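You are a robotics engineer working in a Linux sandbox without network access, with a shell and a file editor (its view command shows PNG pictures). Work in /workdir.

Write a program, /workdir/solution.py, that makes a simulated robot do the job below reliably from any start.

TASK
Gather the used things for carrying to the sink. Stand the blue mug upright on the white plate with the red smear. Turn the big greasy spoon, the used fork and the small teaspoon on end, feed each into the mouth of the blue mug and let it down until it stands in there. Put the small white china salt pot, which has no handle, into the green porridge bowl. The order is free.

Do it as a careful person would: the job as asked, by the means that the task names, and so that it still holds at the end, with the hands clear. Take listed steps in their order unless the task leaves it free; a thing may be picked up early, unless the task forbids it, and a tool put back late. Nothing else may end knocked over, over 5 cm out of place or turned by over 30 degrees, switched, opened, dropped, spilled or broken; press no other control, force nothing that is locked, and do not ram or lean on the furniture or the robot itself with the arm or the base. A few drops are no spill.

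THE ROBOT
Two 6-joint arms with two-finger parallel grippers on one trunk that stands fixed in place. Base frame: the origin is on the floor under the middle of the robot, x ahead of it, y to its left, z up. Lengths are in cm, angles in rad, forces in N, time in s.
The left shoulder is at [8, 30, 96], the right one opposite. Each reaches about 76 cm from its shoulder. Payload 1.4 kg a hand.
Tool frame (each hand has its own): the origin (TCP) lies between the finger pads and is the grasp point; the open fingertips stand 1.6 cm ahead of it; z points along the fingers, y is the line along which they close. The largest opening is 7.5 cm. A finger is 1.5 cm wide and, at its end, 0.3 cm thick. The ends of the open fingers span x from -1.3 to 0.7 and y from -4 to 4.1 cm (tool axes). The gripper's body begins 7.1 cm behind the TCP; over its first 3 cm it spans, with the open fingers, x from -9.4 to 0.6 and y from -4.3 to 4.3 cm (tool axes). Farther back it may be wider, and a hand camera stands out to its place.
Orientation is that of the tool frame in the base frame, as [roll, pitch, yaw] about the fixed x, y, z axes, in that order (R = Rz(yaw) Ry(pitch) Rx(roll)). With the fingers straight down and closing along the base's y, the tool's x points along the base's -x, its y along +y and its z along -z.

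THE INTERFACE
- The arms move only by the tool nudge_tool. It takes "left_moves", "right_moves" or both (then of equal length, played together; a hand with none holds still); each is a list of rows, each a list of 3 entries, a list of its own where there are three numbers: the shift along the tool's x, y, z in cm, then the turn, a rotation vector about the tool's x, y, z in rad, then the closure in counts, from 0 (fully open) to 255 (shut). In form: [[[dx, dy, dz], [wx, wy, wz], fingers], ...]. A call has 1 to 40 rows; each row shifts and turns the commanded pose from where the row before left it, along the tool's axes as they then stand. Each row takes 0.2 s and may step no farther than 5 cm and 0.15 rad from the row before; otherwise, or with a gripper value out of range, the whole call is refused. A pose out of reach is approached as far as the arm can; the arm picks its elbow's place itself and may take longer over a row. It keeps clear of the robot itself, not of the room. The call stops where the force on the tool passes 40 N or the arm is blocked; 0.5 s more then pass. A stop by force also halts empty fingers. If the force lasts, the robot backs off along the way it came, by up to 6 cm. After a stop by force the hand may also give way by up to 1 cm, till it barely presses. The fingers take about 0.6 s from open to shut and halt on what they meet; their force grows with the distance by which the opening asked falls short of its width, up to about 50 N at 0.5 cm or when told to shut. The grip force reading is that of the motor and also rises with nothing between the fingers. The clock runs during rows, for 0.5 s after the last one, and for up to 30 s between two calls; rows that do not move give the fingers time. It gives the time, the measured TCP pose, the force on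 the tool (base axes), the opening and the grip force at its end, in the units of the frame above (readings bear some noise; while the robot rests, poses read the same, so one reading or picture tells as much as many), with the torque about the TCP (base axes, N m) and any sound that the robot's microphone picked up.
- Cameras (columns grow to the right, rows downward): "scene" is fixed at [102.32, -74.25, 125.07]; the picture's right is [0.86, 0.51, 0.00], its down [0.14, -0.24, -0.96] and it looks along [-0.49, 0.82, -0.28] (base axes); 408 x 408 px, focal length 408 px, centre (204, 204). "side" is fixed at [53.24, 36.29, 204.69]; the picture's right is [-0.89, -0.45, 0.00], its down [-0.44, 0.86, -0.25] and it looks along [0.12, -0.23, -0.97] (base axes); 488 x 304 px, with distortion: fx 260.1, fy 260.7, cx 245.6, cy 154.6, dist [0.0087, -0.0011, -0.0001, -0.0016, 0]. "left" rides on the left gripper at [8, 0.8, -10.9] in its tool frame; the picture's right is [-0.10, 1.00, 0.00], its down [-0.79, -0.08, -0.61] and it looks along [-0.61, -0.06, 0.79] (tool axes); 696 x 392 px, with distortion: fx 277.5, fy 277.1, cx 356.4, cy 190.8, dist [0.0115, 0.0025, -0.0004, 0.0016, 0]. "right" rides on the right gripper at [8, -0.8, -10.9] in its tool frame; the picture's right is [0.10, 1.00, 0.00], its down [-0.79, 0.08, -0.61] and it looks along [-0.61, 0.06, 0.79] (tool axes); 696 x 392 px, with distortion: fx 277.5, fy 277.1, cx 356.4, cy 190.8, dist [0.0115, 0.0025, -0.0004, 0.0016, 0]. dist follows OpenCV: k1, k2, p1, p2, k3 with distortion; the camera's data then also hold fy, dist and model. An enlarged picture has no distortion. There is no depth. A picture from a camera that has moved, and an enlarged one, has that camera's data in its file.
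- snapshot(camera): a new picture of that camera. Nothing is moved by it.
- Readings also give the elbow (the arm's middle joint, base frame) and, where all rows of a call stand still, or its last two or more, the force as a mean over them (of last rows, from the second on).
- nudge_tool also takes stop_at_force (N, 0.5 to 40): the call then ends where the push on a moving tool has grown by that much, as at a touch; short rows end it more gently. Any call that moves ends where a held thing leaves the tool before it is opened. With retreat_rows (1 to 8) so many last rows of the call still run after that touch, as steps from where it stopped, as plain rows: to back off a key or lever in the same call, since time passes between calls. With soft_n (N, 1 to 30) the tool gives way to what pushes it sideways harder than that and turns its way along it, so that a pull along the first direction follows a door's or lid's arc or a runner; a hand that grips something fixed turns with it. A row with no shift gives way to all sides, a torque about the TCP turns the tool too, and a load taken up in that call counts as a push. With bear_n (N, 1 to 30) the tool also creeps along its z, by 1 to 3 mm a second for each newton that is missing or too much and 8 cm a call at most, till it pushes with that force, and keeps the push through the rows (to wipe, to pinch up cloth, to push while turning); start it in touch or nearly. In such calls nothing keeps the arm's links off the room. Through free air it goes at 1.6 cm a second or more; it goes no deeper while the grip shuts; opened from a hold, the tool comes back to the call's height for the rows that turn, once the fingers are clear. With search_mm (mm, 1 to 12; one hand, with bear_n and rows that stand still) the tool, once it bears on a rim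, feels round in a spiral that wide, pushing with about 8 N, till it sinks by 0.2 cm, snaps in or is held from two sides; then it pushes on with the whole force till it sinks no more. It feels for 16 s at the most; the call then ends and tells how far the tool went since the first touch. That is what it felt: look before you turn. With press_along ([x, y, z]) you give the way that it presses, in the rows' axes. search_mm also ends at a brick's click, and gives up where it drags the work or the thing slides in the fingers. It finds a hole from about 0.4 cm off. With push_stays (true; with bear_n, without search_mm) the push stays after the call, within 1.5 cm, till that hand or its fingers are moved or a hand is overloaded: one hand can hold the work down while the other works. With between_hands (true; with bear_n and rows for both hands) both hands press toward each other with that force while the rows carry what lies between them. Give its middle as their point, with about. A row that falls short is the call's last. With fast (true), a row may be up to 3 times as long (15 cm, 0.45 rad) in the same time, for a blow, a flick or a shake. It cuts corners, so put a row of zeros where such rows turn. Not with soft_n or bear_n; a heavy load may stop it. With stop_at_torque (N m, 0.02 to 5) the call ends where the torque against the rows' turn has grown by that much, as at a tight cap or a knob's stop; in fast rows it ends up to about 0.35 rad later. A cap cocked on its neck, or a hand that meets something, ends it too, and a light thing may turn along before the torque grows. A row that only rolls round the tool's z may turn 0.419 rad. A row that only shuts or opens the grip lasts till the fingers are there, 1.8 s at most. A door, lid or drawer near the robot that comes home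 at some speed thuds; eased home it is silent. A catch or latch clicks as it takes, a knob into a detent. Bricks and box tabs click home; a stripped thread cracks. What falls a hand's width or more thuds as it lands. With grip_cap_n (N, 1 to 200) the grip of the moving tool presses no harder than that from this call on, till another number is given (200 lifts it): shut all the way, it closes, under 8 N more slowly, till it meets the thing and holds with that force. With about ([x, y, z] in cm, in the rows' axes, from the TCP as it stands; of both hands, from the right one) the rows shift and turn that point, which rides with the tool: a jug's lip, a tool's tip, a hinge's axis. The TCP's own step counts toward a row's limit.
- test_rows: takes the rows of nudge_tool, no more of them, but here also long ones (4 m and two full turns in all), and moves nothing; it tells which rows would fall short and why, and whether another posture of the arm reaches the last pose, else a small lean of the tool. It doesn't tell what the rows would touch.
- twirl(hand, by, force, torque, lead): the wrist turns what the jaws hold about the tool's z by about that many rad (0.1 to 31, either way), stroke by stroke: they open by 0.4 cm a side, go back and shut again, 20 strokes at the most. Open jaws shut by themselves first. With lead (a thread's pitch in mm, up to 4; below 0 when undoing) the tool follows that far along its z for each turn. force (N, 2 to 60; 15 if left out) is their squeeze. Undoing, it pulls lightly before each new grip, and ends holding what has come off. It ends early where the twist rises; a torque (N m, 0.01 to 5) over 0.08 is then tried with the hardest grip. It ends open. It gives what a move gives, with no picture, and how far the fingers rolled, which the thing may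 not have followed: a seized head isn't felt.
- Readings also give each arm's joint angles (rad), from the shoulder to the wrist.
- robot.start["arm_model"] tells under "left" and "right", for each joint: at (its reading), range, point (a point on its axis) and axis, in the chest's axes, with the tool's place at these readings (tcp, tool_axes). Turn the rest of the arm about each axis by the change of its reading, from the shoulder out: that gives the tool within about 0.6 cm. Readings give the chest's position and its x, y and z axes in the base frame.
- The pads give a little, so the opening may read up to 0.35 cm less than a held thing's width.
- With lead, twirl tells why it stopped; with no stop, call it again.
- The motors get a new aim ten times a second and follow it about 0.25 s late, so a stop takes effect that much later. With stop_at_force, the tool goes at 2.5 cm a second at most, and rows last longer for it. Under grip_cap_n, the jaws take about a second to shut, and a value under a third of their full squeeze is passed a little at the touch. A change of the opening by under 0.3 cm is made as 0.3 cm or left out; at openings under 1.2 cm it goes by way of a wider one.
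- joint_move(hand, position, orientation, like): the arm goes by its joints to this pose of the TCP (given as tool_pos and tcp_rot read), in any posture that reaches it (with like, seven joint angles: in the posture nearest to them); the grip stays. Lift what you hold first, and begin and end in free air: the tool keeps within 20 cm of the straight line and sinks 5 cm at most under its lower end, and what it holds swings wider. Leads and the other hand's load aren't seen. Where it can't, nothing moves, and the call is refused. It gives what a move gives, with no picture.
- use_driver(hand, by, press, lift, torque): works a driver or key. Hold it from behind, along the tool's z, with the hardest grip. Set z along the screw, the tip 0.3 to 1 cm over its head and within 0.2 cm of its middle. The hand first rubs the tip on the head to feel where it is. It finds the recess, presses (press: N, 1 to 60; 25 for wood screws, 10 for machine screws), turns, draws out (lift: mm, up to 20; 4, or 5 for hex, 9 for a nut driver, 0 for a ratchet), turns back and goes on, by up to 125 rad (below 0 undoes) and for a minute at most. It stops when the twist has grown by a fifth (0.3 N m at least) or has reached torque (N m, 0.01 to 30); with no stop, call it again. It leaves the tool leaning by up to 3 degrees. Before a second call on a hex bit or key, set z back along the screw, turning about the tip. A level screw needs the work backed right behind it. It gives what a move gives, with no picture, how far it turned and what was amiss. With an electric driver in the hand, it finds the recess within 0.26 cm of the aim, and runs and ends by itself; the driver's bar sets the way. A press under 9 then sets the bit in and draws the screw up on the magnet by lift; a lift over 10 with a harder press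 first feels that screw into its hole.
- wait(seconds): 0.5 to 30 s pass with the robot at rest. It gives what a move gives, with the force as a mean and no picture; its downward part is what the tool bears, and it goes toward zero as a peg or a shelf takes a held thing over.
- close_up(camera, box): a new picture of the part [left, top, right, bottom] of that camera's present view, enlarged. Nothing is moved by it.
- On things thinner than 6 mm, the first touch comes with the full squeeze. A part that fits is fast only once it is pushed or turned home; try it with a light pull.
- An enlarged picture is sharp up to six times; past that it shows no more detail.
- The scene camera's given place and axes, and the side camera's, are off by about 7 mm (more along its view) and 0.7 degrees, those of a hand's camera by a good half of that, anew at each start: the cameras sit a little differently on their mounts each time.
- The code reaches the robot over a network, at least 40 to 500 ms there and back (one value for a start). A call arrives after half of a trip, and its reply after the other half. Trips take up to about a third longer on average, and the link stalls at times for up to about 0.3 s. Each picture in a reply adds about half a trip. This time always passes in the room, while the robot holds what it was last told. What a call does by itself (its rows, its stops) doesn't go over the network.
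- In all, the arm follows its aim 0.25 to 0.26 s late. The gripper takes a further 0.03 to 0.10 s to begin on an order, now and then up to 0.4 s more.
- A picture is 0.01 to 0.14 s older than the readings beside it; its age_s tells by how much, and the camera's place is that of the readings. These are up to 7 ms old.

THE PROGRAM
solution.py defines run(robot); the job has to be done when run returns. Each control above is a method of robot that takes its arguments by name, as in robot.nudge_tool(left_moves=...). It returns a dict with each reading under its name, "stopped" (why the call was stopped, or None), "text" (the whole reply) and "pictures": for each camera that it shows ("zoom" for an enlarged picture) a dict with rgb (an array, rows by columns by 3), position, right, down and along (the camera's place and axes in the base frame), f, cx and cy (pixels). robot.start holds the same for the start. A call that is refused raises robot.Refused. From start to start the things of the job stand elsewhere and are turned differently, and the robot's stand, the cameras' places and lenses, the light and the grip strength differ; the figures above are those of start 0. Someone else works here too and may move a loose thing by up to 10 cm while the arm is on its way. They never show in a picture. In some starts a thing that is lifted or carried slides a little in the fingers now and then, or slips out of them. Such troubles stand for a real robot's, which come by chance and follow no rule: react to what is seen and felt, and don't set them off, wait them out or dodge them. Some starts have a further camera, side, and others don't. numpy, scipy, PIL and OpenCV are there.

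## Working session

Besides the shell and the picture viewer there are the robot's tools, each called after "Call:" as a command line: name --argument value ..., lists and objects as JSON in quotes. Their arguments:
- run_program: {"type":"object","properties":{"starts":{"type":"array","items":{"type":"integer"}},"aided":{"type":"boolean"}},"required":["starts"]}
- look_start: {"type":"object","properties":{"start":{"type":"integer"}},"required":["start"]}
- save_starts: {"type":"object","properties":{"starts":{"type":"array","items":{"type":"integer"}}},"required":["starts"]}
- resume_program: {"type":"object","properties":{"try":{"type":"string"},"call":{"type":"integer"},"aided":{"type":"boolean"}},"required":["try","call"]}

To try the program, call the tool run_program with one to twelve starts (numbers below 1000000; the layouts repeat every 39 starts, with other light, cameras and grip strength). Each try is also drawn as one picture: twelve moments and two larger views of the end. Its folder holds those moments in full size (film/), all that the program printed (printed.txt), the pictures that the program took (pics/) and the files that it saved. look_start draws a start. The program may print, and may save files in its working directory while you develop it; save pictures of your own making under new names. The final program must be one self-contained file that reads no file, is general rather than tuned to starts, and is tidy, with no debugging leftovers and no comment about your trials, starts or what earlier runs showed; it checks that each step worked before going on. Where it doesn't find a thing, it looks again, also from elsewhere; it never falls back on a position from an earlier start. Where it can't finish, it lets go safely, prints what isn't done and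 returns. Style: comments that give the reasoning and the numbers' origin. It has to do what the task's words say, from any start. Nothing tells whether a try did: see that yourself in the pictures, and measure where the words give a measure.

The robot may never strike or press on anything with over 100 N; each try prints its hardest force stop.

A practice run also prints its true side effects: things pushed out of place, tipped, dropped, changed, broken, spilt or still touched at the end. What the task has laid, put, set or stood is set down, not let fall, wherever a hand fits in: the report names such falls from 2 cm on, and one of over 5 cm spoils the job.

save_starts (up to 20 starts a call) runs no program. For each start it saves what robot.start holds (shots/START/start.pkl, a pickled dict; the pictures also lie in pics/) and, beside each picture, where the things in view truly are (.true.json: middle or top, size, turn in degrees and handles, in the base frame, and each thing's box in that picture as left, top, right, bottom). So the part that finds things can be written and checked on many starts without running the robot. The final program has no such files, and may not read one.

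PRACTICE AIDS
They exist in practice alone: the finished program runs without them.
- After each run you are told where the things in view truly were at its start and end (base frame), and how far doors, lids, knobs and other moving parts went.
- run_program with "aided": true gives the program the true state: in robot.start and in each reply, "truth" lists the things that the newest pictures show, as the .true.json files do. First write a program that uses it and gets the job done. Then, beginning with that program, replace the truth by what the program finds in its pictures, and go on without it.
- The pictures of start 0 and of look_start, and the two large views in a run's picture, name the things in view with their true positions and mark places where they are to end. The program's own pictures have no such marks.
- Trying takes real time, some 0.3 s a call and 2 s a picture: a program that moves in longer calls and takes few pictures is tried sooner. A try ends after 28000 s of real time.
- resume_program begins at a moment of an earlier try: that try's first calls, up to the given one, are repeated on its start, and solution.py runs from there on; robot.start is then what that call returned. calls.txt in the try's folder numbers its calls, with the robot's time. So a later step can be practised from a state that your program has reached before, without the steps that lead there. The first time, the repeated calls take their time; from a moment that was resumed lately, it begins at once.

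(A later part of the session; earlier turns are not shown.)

```bash
cd /workdir; ls; ls runs | tail -30; wc -l parts/*.py; cat dev/lg; cat dev/exp7.py
```

```text
bak
dev
parts
pics
runs
shots
solution.py
start0
008_start26
008_start38
008_start4
008_start7
009_start26
010_start26
011_start26
011_start4
012_start41
012_start49
012_start50
012_start51
012_start61
012_start77
013_start51
014_start0
014_start10
014_start38
016_start100
016_start107
016_start108
016_start110
016_start114
016_start81
016_start84
016_start88
016_start89
016_start90
016_start91
016_start95
   151 parts/10_geometry.py
   260 parts/20_arm.py
   348 parts/30_view.py
   297 parts/40_things.py
    91 parts/50_plan.py
   375 parts/60_world.py
   141 parts/70_holds.py
   160 parts/80_job.py
   230 parts/90_run.py
  2053 total
#!/bin/bash
# lg run from to : terse log between line numbers
sed -n "${2:-1},${3:-999}p" /workdir/runs/$1*/log.txt | grep -v -e 'watch(' -e 'CHECKPOINT' -e 'plan_slide.*\[0. 0. 0.\]' -e ' put_in(.*) $' -e ' pick_up(.*) $' ${4:+-e "$4"} | sed -E 's/settle\([^)]*\)/settle/; s/plan_homing\(([a-z]*)[^)]*\) -> \(([0-9.]*) \[[^]]*\]/plan_homing(\1) \2/; s/measure_load\([^)]*\)\)/measure_load/; s/ +/ /g' | cut -c1-200
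log(os.getcwd())
def run(robot, f=run):
    global DROP
    if int(robot.start['pictures']['scene']['rgb'].sum()) % 2: DROP = ('side',)
    log('DROP', DROP); f(robot)
```

```bash
cd /workdir; cat parts/00*.py parts/10_geometry.py parts/20_arm.py 2>/dev/null
```

```text
"""Gathers the used things: mug onto the plate, cutlery into the mug, salt pot into the bowl.

Lengths are in cm, angles in rad, forces in N. The sizes of the hand and of the things were
measured in enlarged pictures.
"""
import cv2
import numpy as np
from scipy import fft, ndimage
from scipy.optimize import least_squares
from scipy.sparse.csgraph import dijkstra
from scipy.spatial import ConvexHull
from scipy.spatial.transform import Rotation

COUNTER = 90.0  # Height of the worktop. Touch, not this figure, ends each way down.
UP = np.array([0.0, 0.0, 1.0])
RANDOM = np.random.default_rng(1)


class Setback(Exception):
    """A step did not work out; looking again and trying anew may cure it."""


# --------------------------------------------------------------------------------------------
# Geometry. Poses and points may carry leading axes, so that many are handled at once.
# --------------------------------------------------------------------------------------------

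def rot(axis, angle):
    """Rotation matrices about the x (0), y (1) or z (2) axis."""
    angle = np.asarray(angle, float)
    j, k = (axis + 1) % 3, (axis + 2) % 3
    R = np.zeros(angle.shape + (3, 3))
    R[..., axis, axis] = 1
    R[..., j, j] = R[..., k, k] = np.cos(angle)
    R[..., k, j], R[..., j, k] = np.sin(angle), -np.sin(angle)
    return R


def vec(*parts):
    return np.stack(np.broadcast_arrays(*parts), -1).astype(float)


def norm(v):
    return np.sqrt((v * v).sum(-1))


def bearing(v):
    return np.arctan2(v[..., 1], v[..., 0])


def wrap(angle):
    return (angle + np.pi) % (2 * np.pi) - np.pi


def span(share, low, high):
    return low + share * (high - low)


def circle(radius, z=0.0, count=36):
    angle = np.linspace(0, 2 * np.pi, count + 1)
    return vec(radius * np.cos(angle), radius * np.sin(angle), z)


def grid(*axes):
    """All combinations of the given values, one array for each axis."""
    return [a.ravel() for a in np.meshgrid(*axes, indexing="ij")]


def subdivide(line, step):
    """Evenly spaced points along a polyline."""
    line = np.asarray(line, float)
    run = np.r_[0, np.cumsum(norm(np.diff(line, axis=0)))]
    at = np.linspace(0, run[-1], int(run[-1] / step) + 2)
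    return vec(*[np.interp(at, run, column) for column in line.T])


def segments(*lines):
    """The pieces of some polylines, as pairs of points."""
    return np.concatenate([np.stack([line[:-1], line[1:]], 1) for line in lines])


class Pose:
    def __init__(self, p=(0, 0, 0), R=np.eye(3)):
        p, R = np.asarray(p, float), np.asarray(R, float)
        shape = np.broadcast_shapes(p.shape[:-1], R.shape[:-2])
        self.p, self.R = np.broadcast_to(p, shape + (3,)), np.broadcast_to(R, shape + (3, 3))

    @staticmethod
    def of(v):
        """From a shift and a rotation vector."""
        return Pose(v[..., :3], Rotation.from_rotvec(v[..., 3:]).as_matrix())

    def __mul__(self, other):
        return Pose(self.p + (self.R @ other.p[..., None])[..., 0], self.R @ other.R)

    def __call__(self, points):
        return points @ np.swapaxes(self.R, -1, -2) + self.p[..., None, :]

    def __getitem__(self, index):
        return Pose(self.p[index], self.R[index])

    def inv(self):
        back = np.swapaxes(self.R, -1, -2)
        return Pose(-(back @ self.p[..., None])[..., 0], back)

    def shifted(self, by):
        return Pose(self.p + by, self.R)

    def turn(self):
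        return Rotation.from_matrix(np.array(self.R)).as_rotvec()

    def towards(self, goal, share):
        """Poses on the straight way to another one."""
        share = np.asarray(share)[..., None]
        turn = Rotation.from_rotvec(share * (self.inv() * goal).turn()).as_matrix()
        return Pose(self.p + share * (goal.p - self.p), self.R @ turn)

    @property
    def yaw(self):
        return bearing(self.R[..., 0])

    @property
    def tilt(self):
        return np.arccos(np.clip(self.R[..., 2, 2], -1, 1))


def standing(xy, z=COUNTER, yaw=0.0):
    xy = np.asarray(xy)
    return Pose(vec(xy[..., 0], xy[..., 1], z), rot(2, yaw))


def pointing(yaw, tilt):
    """Tool axes with level jaws, the fingers raised from straight down toward a bearing."""
    return rot(2, yaw) @ rot(1, np.pi - np.asarray(tilt))


def placed(R, point, at):
    """The poses with the given axes that bring a point of a body to some places."""
    return Pose(at - (R @ np.asarray(point, float)[..., None])[..., 0], R)


def carry_balls(pose, balls):
    """Balls are rows of x, y, z, radius. They stand in for bodies in tests of clearance."""
    centres = pose(balls[:, :3])
    radii = np.broadcast_to(balls[:, 3:], centres.shape[:-1] + (1,))
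    return np.concatenate([centres, radii], -1)


def ball_distance(points, balls):
    squares = ((points ** 2).sum(-1)[..., None] - 2 * points @ balls[:, :3].T
               + (balls[:, :3] ** 2).sum(-1))
    return (np.sqrt(np.maximum(squares, 0)) - balls[:, 3]).min(-1)


# --------------------------------------------------------------------------------------------
# The arms
# --------------------------------------------------------------------------------------------

# Link sizes and joint ranges are those of robot.start["arm_model"], without its idle joint.
SHOULDER_OUT, UPPER_ARM, FOREARM, WRIST, FOREARM_BEND = 2.0, 26.4, 25.23, 7.4, 0.24
WRIST_TO_TCP = np.array([4.4, 0.0, 16.63])
JOINT_LOW = np.array([-2.58, -1.535, 0.035, -1.535, 0.035, -2.059])
JOINT_HIGH = np.array([3.01, 2.059, 3.054, 1.535, 3.106, 2.059])
# Friction leaves each joint up to half a degree behind its command. About half of that is
# added in the direction of travel; all of it would make small corrections overshoot.
FRICTION_LAG = np.radians([0.08, 0.3, 0.22, 0.25, 0.2, 0.15])
FULL_GAP = 7.5

# One finger (y counts from its pad) and the rest of the hand, as balls in the tool frame.
FINGER_TIP = np.array([[0.2, 0.15, 1.35, 0.3], [-0.8, 0.15, 1.35, 0.3], [0.2, 0.4, -0.3, 0.5],
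                       [-1.9, 0.4, -0.3, 0.5], [0.2, 0.8, -2.2, 0.8], [-3.0, 0.7, -2.2, 0.8]])
FINGER_ROOT = np.array([[x, 1.3, -5.0, 1.4] for x in (-0.1, -3.0, -5.9, -8.7)])
HAND_BODY = np.array([[x, y, -7.9, 1.7] for x in (-0.9, -4.4, -8.2) for y in (-3.0, 0.0, 3.0)]
                     + [[-4.4, 0, z, 3.3] for z in (-11, -15, -19)]
                     + [[x, 0, -12.0, 0.9] for x in (1.5, 4.0, 6.0)]
                     + [[8.9, y, -11.8, 1.6] for y in (-1.0, 1.0)])
TIP_COUNT, LINK_COUNT = 2 * len(FINGER_TIP), 10


def hand_balls(gap):
    """The hand at an opening; the first TIP_COUNT balls are the ends of the fingers."""
    return np.vstack([(part + [0, gap / 2, 0, 0]) * [1, side, 1, 1]
                      for part in (FINGER_TIP, FINGER_ROOT) for side in (1, -1)] + [HAND_BODY])


def picture_pose(picture):
    axes = np.stack([picture["right"], picture["down"], picture["along"]], 1)
    return Pose(picture["position"], Rotation.from_matrix(axes).as_matrix())


class Link:
    """The robot's controls, and its latest readings."""

    def __init__(self, robot):
        self.robot, self.readings = robot, robot.start

    def call(self, control, **arguments):
        try:
            reply = getattr(self.robot, control)(**arguments)
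        except self.robot.Refused as refusal:
            raise Setback(f"{control} was refused: {refusal}")
        if "t" in reply:
            self.readings = reply
        return reply


class Arm:
    """Kinematics and motion of one arm.

    "Read" poses are those that the motors report. The hand is truly up to several degrees off
    them, mostly by constant amounts; fk and ik allow for that once `error` has been fitted.
    """

    # Expected size of the errors: joint zeros, then shift and turn of the hand and of the base.
    ERROR_SIZE = np.r_[np.radians([0.4, 0.8, 1, 2.2, 1.8, 1.8]), 0.12, 0.1, 0.2, np.radians([0.5] * 3),
                       0.7, 0.4, 0.4, np.radians([0.5, 1, 0.1])]

    def __init__(self, link, name):
        self.link, self.name = link, name
        start = link.readings
        model = start["arm_model"][name]
        self.sign = np.sign(model["axis"][0][2])  # The two arms mirror each other.
        self.base = np.add(start["chest position"], model["point"][0][:2] + model["point"][1][2:])
        self.given_mount = self.read_pose.inv() * picture_pose(start["pictures"][name])
        self.mount = self.given_mount
        self.set_error(np.zeros(18))
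        self.heading = np.zeros(6)  # The way each joint last moved.
        self.closure = 0
        self.load = self.hold = self.grasp = None  # The thing in the jaws, how, and its pose there.
        self.overview = View(self, start["pictures"][name])

    def set_error(self, error):
        self.error, self.twist = error, Pose.of(error[6:12])
        self.stand = Pose(self.base) * Pose.of(error[12:]) * Pose(-self.base)

    def reading(self, what):
        return self.link.readings[f"{self.name}_{what}"]

    @property
    def read_pose(self):
        turn = Rotation.from_euler("xyz", self.reading("tcp_rot"))
        return Pose(self.reading("tool_pos"), turn.as_matrix())

    @property
    def joints(self):
        return self.read_ik(self.read_pose)[0]

    @property
    def pose(self):
        return self.fk(self.joints)

    @property
    def gap(self):
        return self.reading("finger_gap")

    def chain(self, q):
        """Shoulder, elbow, the wrist's pitch joint and its centre, and the axes before the roll."""
        yaw = self.sign * q[..., 0]
        out = vec(np.cos(yaw), np.sin(yaw), 0)
        pitch = q[..., 1:4].sum(-1)
        points = [self.base + SHOULDER_OUT * out]
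        for length, angle in ((UPPER_ARM, q[..., 1]),
                              (FOREARM, q[..., 1] + q[..., 2] - FOREARM_BEND), (WRIST, pitch)):
            angle = np.asarray(angle)[..., None]
            points.append(points[-1] + length * (np.sin(angle) * out + np.cos(angle) * UP))
        return points, rot(2, yaw) @ rot(1, pitch) @ rot(0, self.sign * (q[..., 4] - np.pi / 2))

    def read_fk(self, q):
        points, R = self.chain(q)
        R = R @ rot(2, self.sign * q[..., 5])
        return Pose(points[-1] + R @ WRIST_TO_TCP, R)

    def read_ik(self, pose, offset=0.0):
        """Joint angles, and their least distance from a limit (below 0: out of reach)."""
        wrist = pose.p - pose.R @ WRIST_TO_TCP - self.base
        yaw = bearing(wrist)
        R = rot(2, -yaw) @ pose.R
        pitch = wrap(np.arctan2(R[..., 0, 2], R[..., 2, 2]) - 2) + 2
        out = norm(wrist[..., :2]) - SHOULDER_OUT - WRIST * np.sin(pitch)
        up = wrist[..., 2] - WRIST * np.cos(pitch)
        cosine = (out ** 2 + up ** 2 - UPPER_ARM ** 2 - FOREARM ** 2) / (2 * UPPER_ARM * FOREARM)
        bend = np.arccos(np.clip(cosine, -1, 1))
        shoulder = np.arctan2(out, up) - np.arctan2(FOREARM * np.sin(bend),
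                                                    UPPER_ARM + FOREARM * np.cos(bend))
        elbow = bend + FOREARM_BEND
        q = vec(self.sign * yaw, shoulder, elbow, pitch - shoulder - elbow,
                np.pi / 2 - self.sign * np.arcsin(np.clip(R[..., 1, 2], -1, 1)),
                self.sign * np.arctan2(R[..., 1, 0], R[..., 1, 1])) - offset
        # At full stretch the arm wanders, so its last 0.4 cm are left alone; 1 cm counts like 0.06 rad.
        return q, np.minimum(np.minimum(q - JOINT_LOW, JOINT_HIGH - q).min(-1), 0.75 * (0.97 - cosine))

    def fk(self, q):
        return self.stand * self.read_fk(q + self.error[:6]) * self.twist

    def ik(self, pose):
        return self.read_ik(self.stand.inv() * pose * self.twist.inv(), self.error[:6])

    def camera_pose(self, given):
        return self.fk(self.read_ik(given * self.given_mount.inv())[0]) * self.mount

    def preview(self):
        """A view with the camera's present place, to work out what it would show."""
        self.overview.given = self.read_pose * self.given_mount
        self.overview.locate()
        return self.overview

    def balls(self, q, gap):
        """The hand, then LINK_COUNT balls for wrist and forearm, the last three for the upper arm."""
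        (shoulder, elbow, pitch, centre), R = self.chain(q + self.error[:6])
        # The forearm is cranked: it leaves the elbow's housing 6 cm off the joint's axis.
        crank = elbow - 6 * (rot(2, self.sign * q[..., 0]) @ rot(1, q[..., 1] + q[..., 2]))[..., 0]
        links = [centre - 6.5 * R[..., 0], pitch, elbow]
        links += [crank + share * (pitch - crank) for share in (0.1, 0.33, 0.56, 0.78)]
        links += [shoulder + share * (elbow - shoulder) for share in (0.25, 0.5, 0.75)]
        links = self.stand(np.stack(links, -2))
        links = np.concatenate([links, np.full(links.shape[:-1] + (1,), 4.5)], -1)
        return np.concatenate([carry_balls(self.fk(q), hand_balls(gap)), links], -2)

    def send(self, rows, **options):
        reply = self.link.call("nudge_tool", **{f"{self.name}_moves": rows}, **options)
        if reply["stopped"]:
            self.heading = np.zeros(6)
            raise Setback(f"the {self.name} arm was stopped: {reply['stopped']}")

    def follow(self, path, speed=3.5, **options):
        """Goes along a path of joint angles, at `speed` cm a row, easing in and out."""
        path = subdivide(np.vstack([self.joints, path]), 0.01)
        poses = self.read_fk(path)
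        steps = poses[:-1].inv() * poses[1:]
        # A turn counts by a lever of 26 cm: 3.5 cm a row then keep it under the 0.15 rad allowed.
        effort = np.r_[0, np.cumsum(np.maximum(norm(steps.p), 26 * norm(steps.turn())))] / speed
        calls = int(effort[-1] / 35) + 1
        for call in range(calls):
            count = int(np.ceil(effort[-1] / calls))
            count += 2 if count > 2 else 0
            pace = np.minimum(np.minimum(np.arange(count), np.arange(count)[::-1]) + 1, 3)
            at = effort[-1] * (call + np.cumsum(pace) / max(pace.sum(), 1)) / calls
            last = self.joints
            commands = [last + FRICTION_LAG * self.heading]
            for q in vec(*[np.interp(at, effort, column) for column in path.T]):
                self.heading = np.clip(self.heading + (q - last) / 0.0015, -1, 1)
                commands.append(q + FRICTION_LAG * self.heading)
                last = q
            poses = self.read_fk(np.array(commands + commands[-1:]))
            steps = poses[:-1].inv() * poses[1:]
            turns = steps.turn()
            turns *= np.minimum(1, 0.149 / np.maximum(norm(turns), 1e-9))[:, None]
            self.send([[p.tolist(), w.tolist(), self.closure] for p, w in zip(steps.p, turns)],
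                      **options)

    def glide(self, goal, speed=1.5, **options):
        """Moves the tool along a straight line."""
        q, margin = self.ik(self.pose.towards(goal, np.linspace(0.05, 1, 20)))
        if margin.min() < -0.04:
            raise Setback(f"the {self.name} arm cannot reach along its way")
        self.follow(q, speed, **options)

    def settle(self, goal, within=0.2):
        """Corrects what friction and sag leave, till the readings show the hand at its goal."""
        for _ in range(7):
            off = self.pose.inv() * goal
            if norm(off.p) < within and norm(off.turn()) < 0.1 * within:
                break
            # A joint that is nearly there is left alone, or it would only jump to the other side.
            q = self.ik(goal)[0]
            self.follow(np.where(np.abs(q - self.joints) > 0.0015, q, self.joints), 1.0)

    def move(self, goal, within=0.2):
        self.glide(goal, 1.0)
        self.settle(goal, within)

    def still(self, gap):
        self.closure = int(np.clip(round(255 * (1 - gap / FULL_GAP)), 0, 255))
        return [[0, 0, 0], [0, 0, 0], self.closure]

    def open_to(self, gap):
        self.send([self.still(gap), self.still(gap)])

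    def grips(self):
        return self.hold.widths[0] < self.gap < self.hold.widths[1]

    def let_go(self):
        """Opens the jaws, and backs out the way they came."""
        hold = self.hold
        self.open_to(hold.opening)
        self.hold = None
        self.glide(self.pose.shifted(hold.way_out(self.pose)), 1.0)

    def touch_down(self, force, distance, then=()):
        """Sinks till it bears on something some way below, then moves the jaws to the given gaps."""
        rows = [[[0, 0, 0], [0, 0, 0], self.closure]] * int(4 + distance / 0.3)  # 1.6 cm/s in free air.
        self.send(rows + [self.still(gap) for gap in then], bear_n=force,
                  press_along=(-UP @ self.pose.R).tolist())
        self.heading = np.zeros(6)


class FixedCamera:
    ERROR_SIZE = np.r_[0.5, 0.5, 0.9, np.radians([0.5] * 3)]  # As given for their mounts.

    def __init__(self, name, picture):
        self.name, self.error = name, np.zeros(6)
        self.overview = View(self, picture)

    def set_error(self, error):
        self.error = error

    def camera_pose(self, given):
        return given * Pose.of(self.error)

    def preview(self):
        self.overview.locate()
        return self.overview
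```

```bash
cd /workdir; cat parts/50_plan.py parts/60_world.py
```

```text
# --------------------------------------------------------------------------------------------
# Room to move
# --------------------------------------------------------------------------------------------

class Room:
    """What one arm has to keep clear of.

    That is the worktop up to `floor`, the known things, the robot, and everything outside
    the polygon `bounds`, where tall things may stand that have not been looked at.
    """

    def __init__(self, bounds, things, balls, floor=COUNTER):
        self.walls = ConvexHull(bounds).equations
        self.things = [(thing, pose.inv()) for thing, pose in things.items()]
        self.balls, self.floor = balls, floor

    def clearance(self, balls, tips=0):
        """The least room around some balls. The first `tips` of them may touch the worktop."""
        centres = balls[..., :3]
        room = centres[..., 2] - self.floor
        room[..., :tips] = np.inf
        room = np.minimum(room, -(centres[..., :2] @ self.walls[:, :2].T + self.walls[:, 2]).max(-1)
                          + balls[..., 3])
        for thing, back in self.things:
            local = back(centres)
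            near = norm(local) < thing.size + 12
            room[near] = np.minimum(room[near], thing.distance(local[near]))
        return (np.minimum(room, ball_distance(centres, self.balls)) - balls[..., 3]).min(-1)


def barrier(x):
    """A cost that is small for ample x, 1 at x = 1, and 8 where nothing is left."""
    return np.where(x > 0.25, 1 / np.maximum(x, 0.25), 8 - 16 * x)


def optimise(cost, size, guess=None):
    """Minimises a function on the unit cube: random points, then ever closer kin of the best.

    A guess is kept if it is nearly as good, so that a plan does not change without need.
    """
    points = RANDOM.random((3000 * size, size))
    costs = cost(points)
    for width in np.geomspace(0.2, 0.02, max(6, size)):
        best = np.argsort(costs)[:40]
        changes = width * RANDOM.normal(size=(800, size)) * (RANDOM.random((800, size)) < 0.5)
        fresh = np.clip(points[RANDOM.choice(best, 800)] + changes, 0, 1)
        points, costs = np.vstack([points[best], fresh]), np.r_[costs[best], cost(fresh)]
    if guess is not None and cost(guess[None])[0] < costs.min() + 1:
        return cost(guess[None])[0], guess
    return costs.min(), points[costs.argmin()]


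def find_path(start, goal, spread, room_at, margin=2.0):
    """A short polyline between two states along which `room_at` stays above the margin.

    States are scaled so that a unit is about a centimetre. Random states near the straight
    line make a graph, and only the links of its shortest route are ever tested. Close to an
    end that has less room than the margin, that end's room is enough.
    """
    ends = np.array([start, goal])
    end_room = np.minimum(room_at(ends), margin) - 0.25

    def free(states):
        needed = end_room + 0.15 * norm(states[:, None] - ends)
        return room_at(states) >= np.minimum(needed.min(1), margin)

    if free(subdivide(ends, 1.0)).all():
        return ends
    for width in (0.4, 1.0, 2.0):
        share = np.clip(RANDOM.uniform(-0.3, 1.3, (700, 1)), 0, 1)
        nodes = start + share * (goal - start) + width * spread * RANDOM.normal(
            size=(700, len(start))) * RANDOM.uniform(0.2, 1, (700, 1))
        nodes = np.vstack([ends, nodes[free(nodes)][:70]])
        costs, tested = norm(nodes[:, None] - nodes) + 4, set()
        for _ in range(400):
            before = dijkstra(costs, indices=0, return_predecessors=True)[1]
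            if before[1] < 0:
                break
            route = [1]
            while route[0] != 0:
                route.insert(0, before[route[0]])
            for i, j in zip(route, route[1:]):
                if (i, j) not in tested and not free(subdivide(nodes[[i, j]], 1.0)).all():
                    costs[i, j] = costs[j, i] = 0
                    break
                tested.add((i, j))
            else:
                return nodes[route]
    raise Setback("there is no free way")


# --------------------------------------------------------------------------------------------
# The workplace: getting about in it, and looking around
# --------------------------------------------------------------------------------------------

# About how far the hand moves for a radian of each joint.
JOINT_LEVER = np.array([45.0, 45, 35, 24, 18, 12])
# Folded up over its base and turned outward, an arm is out of the way and out of the pictures.
PARKED = np.array([-0.6, -0.55, 1.75, 1.3, np.pi / 2, 0])
TALLEST = COUNTER + 9.5  # The mugs are the tallest things near the worktop's front.
SURE, CLEAR = 0.24, 0.37  # A thing that is there scores 0.3 to 0.7 on its outline, a chance fit 0.1 to 0.2.
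HOMES = {POT: BOWL, MUG: PLATE, FORK: MUG, SPOON: MUG, TEASPOON: MUG}


class Workplace:
    def __init__(self, robot):
        self.link = Link(robot)
        self.arms = [Arm(self.link, name) for name in ("left", "right")]
        self.cameras = [FixedCamera(name, picture) for name, picture in robot.start["pictures"].items()
                        if name in ("scene", "side")]
        self.poses = {}  # Where each thing was last seen, unless it is in a hand or in the mug.
        self.missing = set(VESSELS + CUTLERY)  # Things that have to be searched for.
        self.in_mug = {}  # The poses of cutlery that stands in the mug, relative to it.
        self.extent = []  # Points around the places where things of the job were found.
        self.stone = self.worktop = None  # Spots of bare worktop, and the polygon around them.
        places = vec(*grid(np.arange(0.0, 95), np.arange(-105.0, 105)), COUNTER)
        self.places = places[self.reach(places) < 82]

    def partner(self, arm):
        return self.arms[arm is self.arms[0]]

    def reach(self, points):
        return np.minimum(*[norm((points - arm.base)[..., :2]) for arm in self.arms])

    def off_stone(self, points):
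        """How far points lie outside the part of the worktop that has been seen."""
        return (points[..., :2] @ self.worktop[:, :2].T + self.worktop[:, 2]).max(-1)

    def ground(self, points):
        """The height of what lies under some points: the worktop, or the plate."""
        apart = norm((points - self.poses.get(PLATE, Pose()).p)[..., :2])
        return COUNTER + np.interp(apart, [6.5, PLATE.lip], [PLATE.floor, PLATE.height]) * (apart < PLATE.lip + 0.3)

    # ---- moving

    def room(self, arm, without=None, floor=COUNTER, near=50, partner_at=None, berth=4):
        """The room for an arm: `near` around the arms' bases, and as far as the things of the job."""
        partner = self.partner(arm)
        bounds = [each.base + circle(near, 0, 16) for each in self.arms] + self.extent
        # The trunk: a mast between the shoulders, and the bench that they stand on.
        balls = [vec(-4, 0, np.arange(90, 150, 5), 6), vec(*grid([-2, 8], np.arange(-35, 36, 7)), 84, 8),
                 vec(*arm.base[:2], [92, 97], 6)]
        # Balls miss the corners of the housings, so the other arm gets a wide berth.
        balls += [partner.balls(q, partner.gap) + [0, 0, 0, berth] for q in partner_at or [partner.joints]]
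        if partner.load:
            balls.append(carry_balls(partner.pose * partner.grasp, partner.load.balls))
        if MUG in self.poses:
            for thing, pose in self.in_mug.items():
                handle = carry_balls(pose, thing.balls)
                balls.append(carry_balls(self.poses[MUG], handle[handle[:, 2] > MUG.height]))
        things = {thing: pose for thing, pose in self.poses.items() if thing is not without}
        return Room(np.vstack(bounds)[:, :2], things, np.vstack(balls), floor)

    @staticmethod
    def hand_room(arm, room, q, gap, tips=0):
        """Clearance of an arm at some joint angles, from the room and from itself."""
        balls = arm.balls(q, gap)
        hand, upper_arm = balls[..., :-LINK_COUNT, None, :], balls[..., None, -3:, :]
        apart = norm((hand - upper_arm)[..., :3]) - (hand + upper_arm)[..., 3]
        return np.minimum(room.clearance(balls[..., :-3, :], tips), apart.min((-1, -2)))

    def room_at(self, arm, room, q):
        """Clearance of an arm and its load."""
        clearance = self.hand_room(arm, room, q, arm.gap)
        if arm.load:
            load = carry_balls(arm.fk(q) * arm.grasp, arm.load.balls)
            clearance = np.minimum(clearance, room.clearance(load))
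        return clearance

    def travel(self, arm, goal, room=None):
        """Goes to some joint angles, around whatever is in the way."""
        room = room or self.room(arm)

        def room_at(states):
            q = states / JOINT_LEVER
            limit = np.minimum(q - JOINT_LOW, JOINT_HIGH - q).min(-1)
            return np.minimum(self.room_at(arm, room, q), 4 + 100 * limit)

        path = find_path(arm.joints * JOINT_LEVER, goal * JOINT_LEVER, np.full(6, 14.0), room_at)
        arm.follow(path[1:] / JOINT_LEVER)

    def carry(self, arm, goal):
        """Takes the load to a pose. China goes by a way on which it stays upright."""
        if arm.load in CUTLERY:
            return self.travel(arm, arm.ik(goal * arm.grasp.inv())[0])
        room, start = self.room(arm), arm.pose * arm.grasp

        def solve(states):  # The load's place, and its turn at a lever of 15 cm.
            turned = Pose(states[:, :3], Rotation.from_rotvec(states[:, 3:] / 15).as_matrix() @ start.R)
            return arm.ik(turned * arm.grasp.inv())

        def room_at(states):
            q, margin = solve(states)
            return np.minimum(self.room_at(arm, room, q), 3 + 100 * margin)

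        path = find_path(np.r_[start.p, 0, 0, 0], np.r_[goal.p, 15 * (goal * start.inv()).turn()],
                         np.array([10, 10, 5, 0, 0, 4]), room_at, 3.0)  # A load sags as the arm stretches.
        arm.follow(solve(subdivide(path, 0.5))[0], 2.5)

    @staticmethod
    def rising(arm, q):
        """The way on which the shoulder raises the hand till it is above all things. It never lacks reach."""
        way = q - np.linspace(0, 0.5, 21)[:, None] * [0, 1, 0, 0, 0, 0]
        hand = arm.balls(way, arm.gap)[:, :-LINK_COUNT]
        return way[:1 + np.count_nonzero((hand[..., 2] - hand[..., 3]).min(1) < TALLEST + 1)]

    def withdraw(self, arm):
        way = self.rising(arm, arm.joints)
        if len(way) > 1:
            arm.follow(way, 2.5)
        self.park(arm)

    def park(self, arm):
        if np.abs(arm.joints - PARKED).max() > 0.05:
            self.travel(arm, PARKED, self.room(arm, floor=TALLEST, near=54))

    # ---- looking

    def take(self, source, box=None):
        """A new view, enlarged if a box is given, with the robot masked out of it."""
        if box is None:
            picture = self.link.call("snapshot", camera=source.name)["pictures"][source.name]
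        else:
            picture = self.link.call("close_up", camera=source.name, box=box)["pictures"]["zoom"]
        view = View(source, picture)
        view.vessels = {thing: pose for thing, pose in self.poses.items()
                        if thing in VESSELS and thing not in self.missing}
        view.vessels.update({arm.load: arm.pose * arm.grasp for arm in self.arms if arm.load in VESSELS})
        for arm in self.arms:
            if arm is not source:
                view.hide_balls(arm.balls(arm.joints, arm.gap))
                continue
            for side in (1, -1):
                finger = np.array([[0.6, 0, 1.9], [-1.3, 0, 1.9], [0.6, 0.5, 1.9], [1.3, 2.5, -4.0],
                                   [1.3, 2.5, -6.2], [-6, 0, -4], [-9, 0, -6], [-9, 2, -6]])
                view.hide_hull(arm.pose((finger + [0, arm.gap / 2, 0]) * [1, side, 1]), 8)
            view.hide_hull(arm.pose(vec(*grid([0.9, -9], [-4.8, 4.8], [-5.3, -8.5]))), 8)
        return view

    def zoom(self, source, points):
        """An enlarged view of some points, at 20 pixels to the cm or less; None if none show."""
        view = source.preview()
        uv, size = view.project(points), np.array(view.rgb.shape[1::-1])
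        inside = ((uv > 0) & (uv < size)).all(1)
        if inside.mean() < 0.15:
            return None
        low, high = uv[inside].min(0) - 3, uv[inside].max(0) + 3
        share = max(((high - low) / size).max(), view.scale(points[inside].mean(0)) / 20, 1 / 6)
        if share > 0.8:
            return self.take(source)
        middle = np.clip((low + high) / 2, share * size / 2, size - share * size / 2)
        return self.take(source, np.r_[middle - share * size / 2, middle + share * size / 2].round().astype(int).tolist())

    def glance(self, points, worker=None):
        """Views of some points and 3 cm around them, from all cameras as they stand."""
        around = np.vstack([points + way for way in circle(3.0, 0, 4)])
        views = [view for source in self.cameras + self.arms if (view := self.zoom(source, around))]
        for view in views:
            if view.source is worker:  # It is fixed to the jaws, whatever errors the arm has.
                view.doubt = 0.15
        return views

    def tiles(self, camera, area):
        """Up to six enlarged views that cover an area of the worktop at 9 pixels to the cm."""
        view, views = camera.preview(), []
        size = np.array(view.rgb.shape[1::-1])
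        area = area[view.sees(area)]
        uv, left = view.project(area), np.ones(len(area), bool)
        halves = size / 2 / np.clip(9 / view.scale(area), 1, 6)[:, None]
        middles = np.clip(uv, halves, size - halves)
        covers = (np.abs(uv - middles[:, None]) < 0.96 * halves[:, None]).all(-1)
        while len(views) < 6 and left.sum() > 0.04 * len(area):
            k = (covers & left).sum(1).argmax()
            left &= ~covers[k]
            box = np.r_[middles[k] - halves[k], middles[k] + halves[k]]
            views.append(self.take(camera, box.round().astype(int).tolist()))
        return views

    def viewpoints(self, arm, room, points, steepest, farthest):
        """Random postures that are clear, and how well the hand's camera sees each point from each."""

        def covers(eyes, points):
            local = eyes.inv()(points)
            across, down = np.moveaxis(local[..., :2] / np.maximum(local[..., 2:], 1e-3), -1, 0)
            # The picture is free above the fingertips, and lower down to the sides of the hand.
            free = (np.abs(across) < 1.1) & (down > -0.62) & (down < np.maximum(np.abs(across) - 0.5, -0.2))
            steep = (eyes.p[:, 2:] - points[:, 2]) / norm(local)
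            return free * (norm(local) < farthest) * np.clip((steep - steepest) / 0.15 + 0.5, 0, 1)

        q = RANDOM.uniform([-1.3, -0.7, 0.5, -0.2, 0.7, -2.0], [1.3, 1.1, 2.4, 1.48, 2.45, 2.0], (60000, 6))
        tools = arm.fk(q)
        above = (tools.p[:, 2] > room.floor + 3) & (tools.p[:, 2] < 130)
        q, eyes = q[above], tools[above] * arm.mount
        promise = covers(eyes, RANDOM.choice(points, 24)).mean(1) * RANDOM.uniform(0.3, 1, len(q))
        q = np.vstack([arm.joints, q[np.argsort(-promise)[:1500]]])
        q = q[self.room_at(arm, room, q) > 3]
        return q, covers(arm.fk(q) * arm.mount, points)

    def sweep(self, arm, area, unseen, least, most):
        """Views of an area from one hand, each the one that shows most that is still unseen."""
        room = self.room(arm, floor=TALLEST + 1.5, near=54)
        q, covers = self.viewpoints(arm, room, area, 0.65, 45)
        chosen, views = [], []
        while len(chosen) < min(most, len(q)):
            gains = covers @ (unseen + 0.05)
            # Unlike postures are what tells one joint's error from another's.
            for k in chosen:
                gains *= np.minimum(norm((q - q[k])[:, 3:]), 1.0)
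            new = (covers[gains.argmax()] * unseen).mean()
            if gains.max() == 0 or (len(chosen) >= least and new < 0.025):
                break
            chosen.append(gains.argmax())
            unseen *= 1 - 0.8 * covers[chosen[-1]]
        while chosen:
            k = min(chosen, key=lambda k: norm((q[k] - arm.joints) * JOINT_LEVER))
            chosen.remove(k)
            self.travel(arm, q[k], room)
            views.append(self.take(arm))
        self.park(arm)
        return views

    def watch(self, worker, postures, points):
        """Aims the idle hand's camera at some points, keeping clear of where the worker will go."""
        arm = self.partner(worker)
        postures = [(1 - share) * worker.joints + share * postures[0] for share in (0, 0.3, 0.6)] + postures
        q, covers = self.viewpoints(arm, self.room(arm, floor=TALLEST + 3, partner_at=postures), points, 0.15, 70)
        if len(q) == 0:
            return self.travel(arm, PARKED)
        eyes = (arm.fk(q) * arm.mount).p
        # Lines of sight to a few of the points, all but their ends, have to be free.
        aims = points[np.linspace(0, len(points) - 1, 5).astype(int)]
        lines = eyes[:, None, None] + np.linspace(0.3, 0.88, 10)[:, None] * (aims - eyes[:, None])[:, :, None]
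        room = self.room(arm, near=90, partner_at=postures[-1:], berth=0)
        free = (room.clearance(np.pad(lines, [(0, 0)] * 3 + [(0, 1)])) > 0.5).mean(1)
        # A view at right angles to the scene camera's tells what that one cannot.
        ways = np.vstack([self.cameras[0].preview().pose.p, eyes]) - points.mean(0)
        ways /= norm(ways)[:, None]
        stretch = norm((arm.fk(q).p - arm.base)[:, :2])
        merit = (covers.mean(1) * free * (1.3 - 0.5 * (ways[1:] @ ways[0]) ** 2 + 0.3 * ways[1:, 2])
                 - np.maximum(stretch - 25, 0) / 80 - norm((q - arm.joints) * JOINT_LEVER) / 400)
        self.travel(arm, q[merit.argmax()])

    def fit_mount(self, arm, views):
        """Finds where the camera sits from the fingers, which stay put while the room blurs away."""
        mean = View(arm, self.link.robot.start["pictures"][arm.name])
        mean.pose = arm.given_mount
        mean.fields = {0: np.mean([edge_field(view.rgb) for view in views], 0)}
        fits = [fit_outline(Fingers(), Pose(), [mean], [1.0, 1.0, 2.0, 0, 0, 0], Pose(R=mean.pose.R), 0.02)
                for _ in range(4)]
        arm.mount = max(fits, key=lambda fit: fit[1])[0].inv() * arm.given_mount

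    def survey(self):
        """Lifts the hands, looks the worktop over, calibrates and finds the things."""
        for arm in self.arms:
            # The hands may begin beside the worktop and below it: first straight up.
            # They lean back on the way, as the wrist cannot point straight down up there.
            tool = arm.pose
            if tool.p[2] < TALLEST + 3:
                arm.glide(Pose(vec(*tool.p[:2], TALLEST + 4), tool.R @ rot(1, -0.3)), speed=3.5)
            self.park(arm)
        for camera in self.cameras:
            camera.overview = self.take(camera)
        # The plate lies amid the other things. Without it, all in reach is searched.
        plate, score = find_vessel(PLATE, [camera.overview for camera in self.cameras], self.places)
        area = self.places[(self.places[:, :2] % 3 == 0).all(1)]
        area = area[(self.reach(area) > 22) & (self.reach(area) < 76)]
        if score > 0.05:
            area = area[norm(area - plate.p) < 50]
            area = area[(area - plate.p)[:, :2] @ plate.p[:2] > -25 * norm(plate.p[:2])]
        groups = [self.tiles(camera, area) for camera in self.cameras]
        unseen = (self.reach(area) < 62) * 1.0
        for arm in self.arms:
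            views = self.sweep(arm, area, unseen, 6, 10)
            if views:
                self.fit_mount(arm, views)
            groups += [[view] for view in views]
        self.stone = calibrate([group for group in groups if group])
        self.worktop = ConvexHull(self.stone[:, :2]).equations
        self.search(VESSELS + CUTLERY, sum(groups, []), plate.p, 200, fallen=False)

    def search(self, things, views, centre, radius, fallen):
        """Finds missing things in some views, within a radius of a point."""

        def allowed(points):
            return (self.off_stone(points) < 7) & (norm((points - centre)[..., :2]) < radius)

        def note(thing, pose, score):
            if score > (SURE if thing in VESSELS else CLEAR):
                self.poses[thing] = pose
                self.missing.discard(thing)
                self.extent.append(pose.p + circle(20 if thing is PLATE else thing.size + 3, 0, 8))
                for view in views if thing in VESSELS else ():
                    view.vessels[thing] = pose

        for thing in [thing for thing in things if thing in VESSELS]:
            places = self.places[allowed(self.places)]
            for other, pose in self.known().items():
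                apart = norm((places - pose.p)[:, :2])
                if other is HOMES.get(thing):
                    places[apart < other.radius, 2] = pose.p[2] + other.floor
                elif other in VESSELS and HOMES.get(other) is not thing:
                    places = places[apart > other.radius + 2]
            if len(places):
                note(thing, *find_vessel(thing, views, places))
        pieces, cells = [thing for thing in things if thing in CUTLERY], allowed(MAP) & (self.reach(MAP) < 76)
        if pieces and cells.any():
            for thing, fit in find_cutlery(pieces, views, cells, self.known(), self.ground if fallen else None).items():
                note(thing, *fit)

    def known(self):
        return {thing: pose for thing, pose in self.poses.items() if thing not in self.missing}

    def seek(self, thing):
        """Looks for a missing thing from new places: as far as it may have been moved, then all over."""
        free = [arm for arm in self.arms if not arm.load]
        for arm in free:
            self.withdraw(arm)
        for radius, most in ((12, 2), (24, 4), (200, 8))[0 if thing in self.poses else 2:]:
            centre = self.poses.get(thing, Pose()).p
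            area = self.places[(self.places[:, :2] % 3 == 0).all(1)]
            area = area[(self.off_stone(area) < 7) & (norm((area - centre)[:, :2]) < radius + thing.size)]
            views, unseen = sum([self.tiles(camera, area) for camera in self.cameras], []), np.ones(len(area))
            for arm in free if len(area) else ():
                views += self.sweep(arm, area, unseen, 1, most)
            self.search([thing], views, centre, radius, fallen=True)
            if radius > 12 and thing in self.missing and thing in CUTLERY and MUG in self.known():
                mug = self.poses[MUG]
                if norm((centre - mug.p)[:2]) < 8:  # It left the hand over the mug, and lies nowhere around.
                    self.find_in_mug(thing, [view for view in views if view.sees(mug(MUG.hull)).mean() > 0.8])
            if thing not in self.missing:
                return
        raise Setback(f"the {thing.name} cannot be found")

    def find_in_mug(self, thing, views, before=()):
        """Notes a missing piece as being in the mug if a handle shows there that did not before."""
        mug, handle = self.poses[MUG], thing.edges[thing.edges[:, 0, 0] < thing.size - MUG.height]

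        def loss(u):
            poses = mug * thing.stood(u)
            now, then = ([view.support(handle, poses, 0.15).mean(-1) for view in group] for group in (views, before))
            return np.zeros(len(u)) + (sum(then) - sum(now)) / max(len(views), 1)

        cost, u = optimise(loss, 5)
        if -cost > CLEAR:
            self.in_mug[thing] = thing.stood(u[None])[0]
            self.missing.discard(thing)
            del self.poses[thing]

    def confirm(self, thing, views):
        """Checks that a thing is still about where it was. Gives its pose as the working hand has it.

        Its height is left a little free, as the hand may be higher or lower than it is thought.
        """
        old, askew = self.poses[thing], self.poses[thing].tilt > 0.02
        spread = [1.5, 1.5, 0.4, 0, 0, 0] if thing in VESSELS else [1, 1, 0.4, 0.15 * askew, 0.05 * askew, 0.08]
        pose, score = track(thing, old, views, spread)
        if score < SURE:
            self.missing.add(thing)
            raise Setback(f"the {thing.name} is not where it was")
        if thing is MUG:
            pose = standing(pose.p, pose.p[2], handle_yaw(thing, pose, views))
        self.poses[thing] = Pose(vec(*pose.p[:2], old.p[2]), pose.R)
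        self.missing.discard(thing)
        return pose
```

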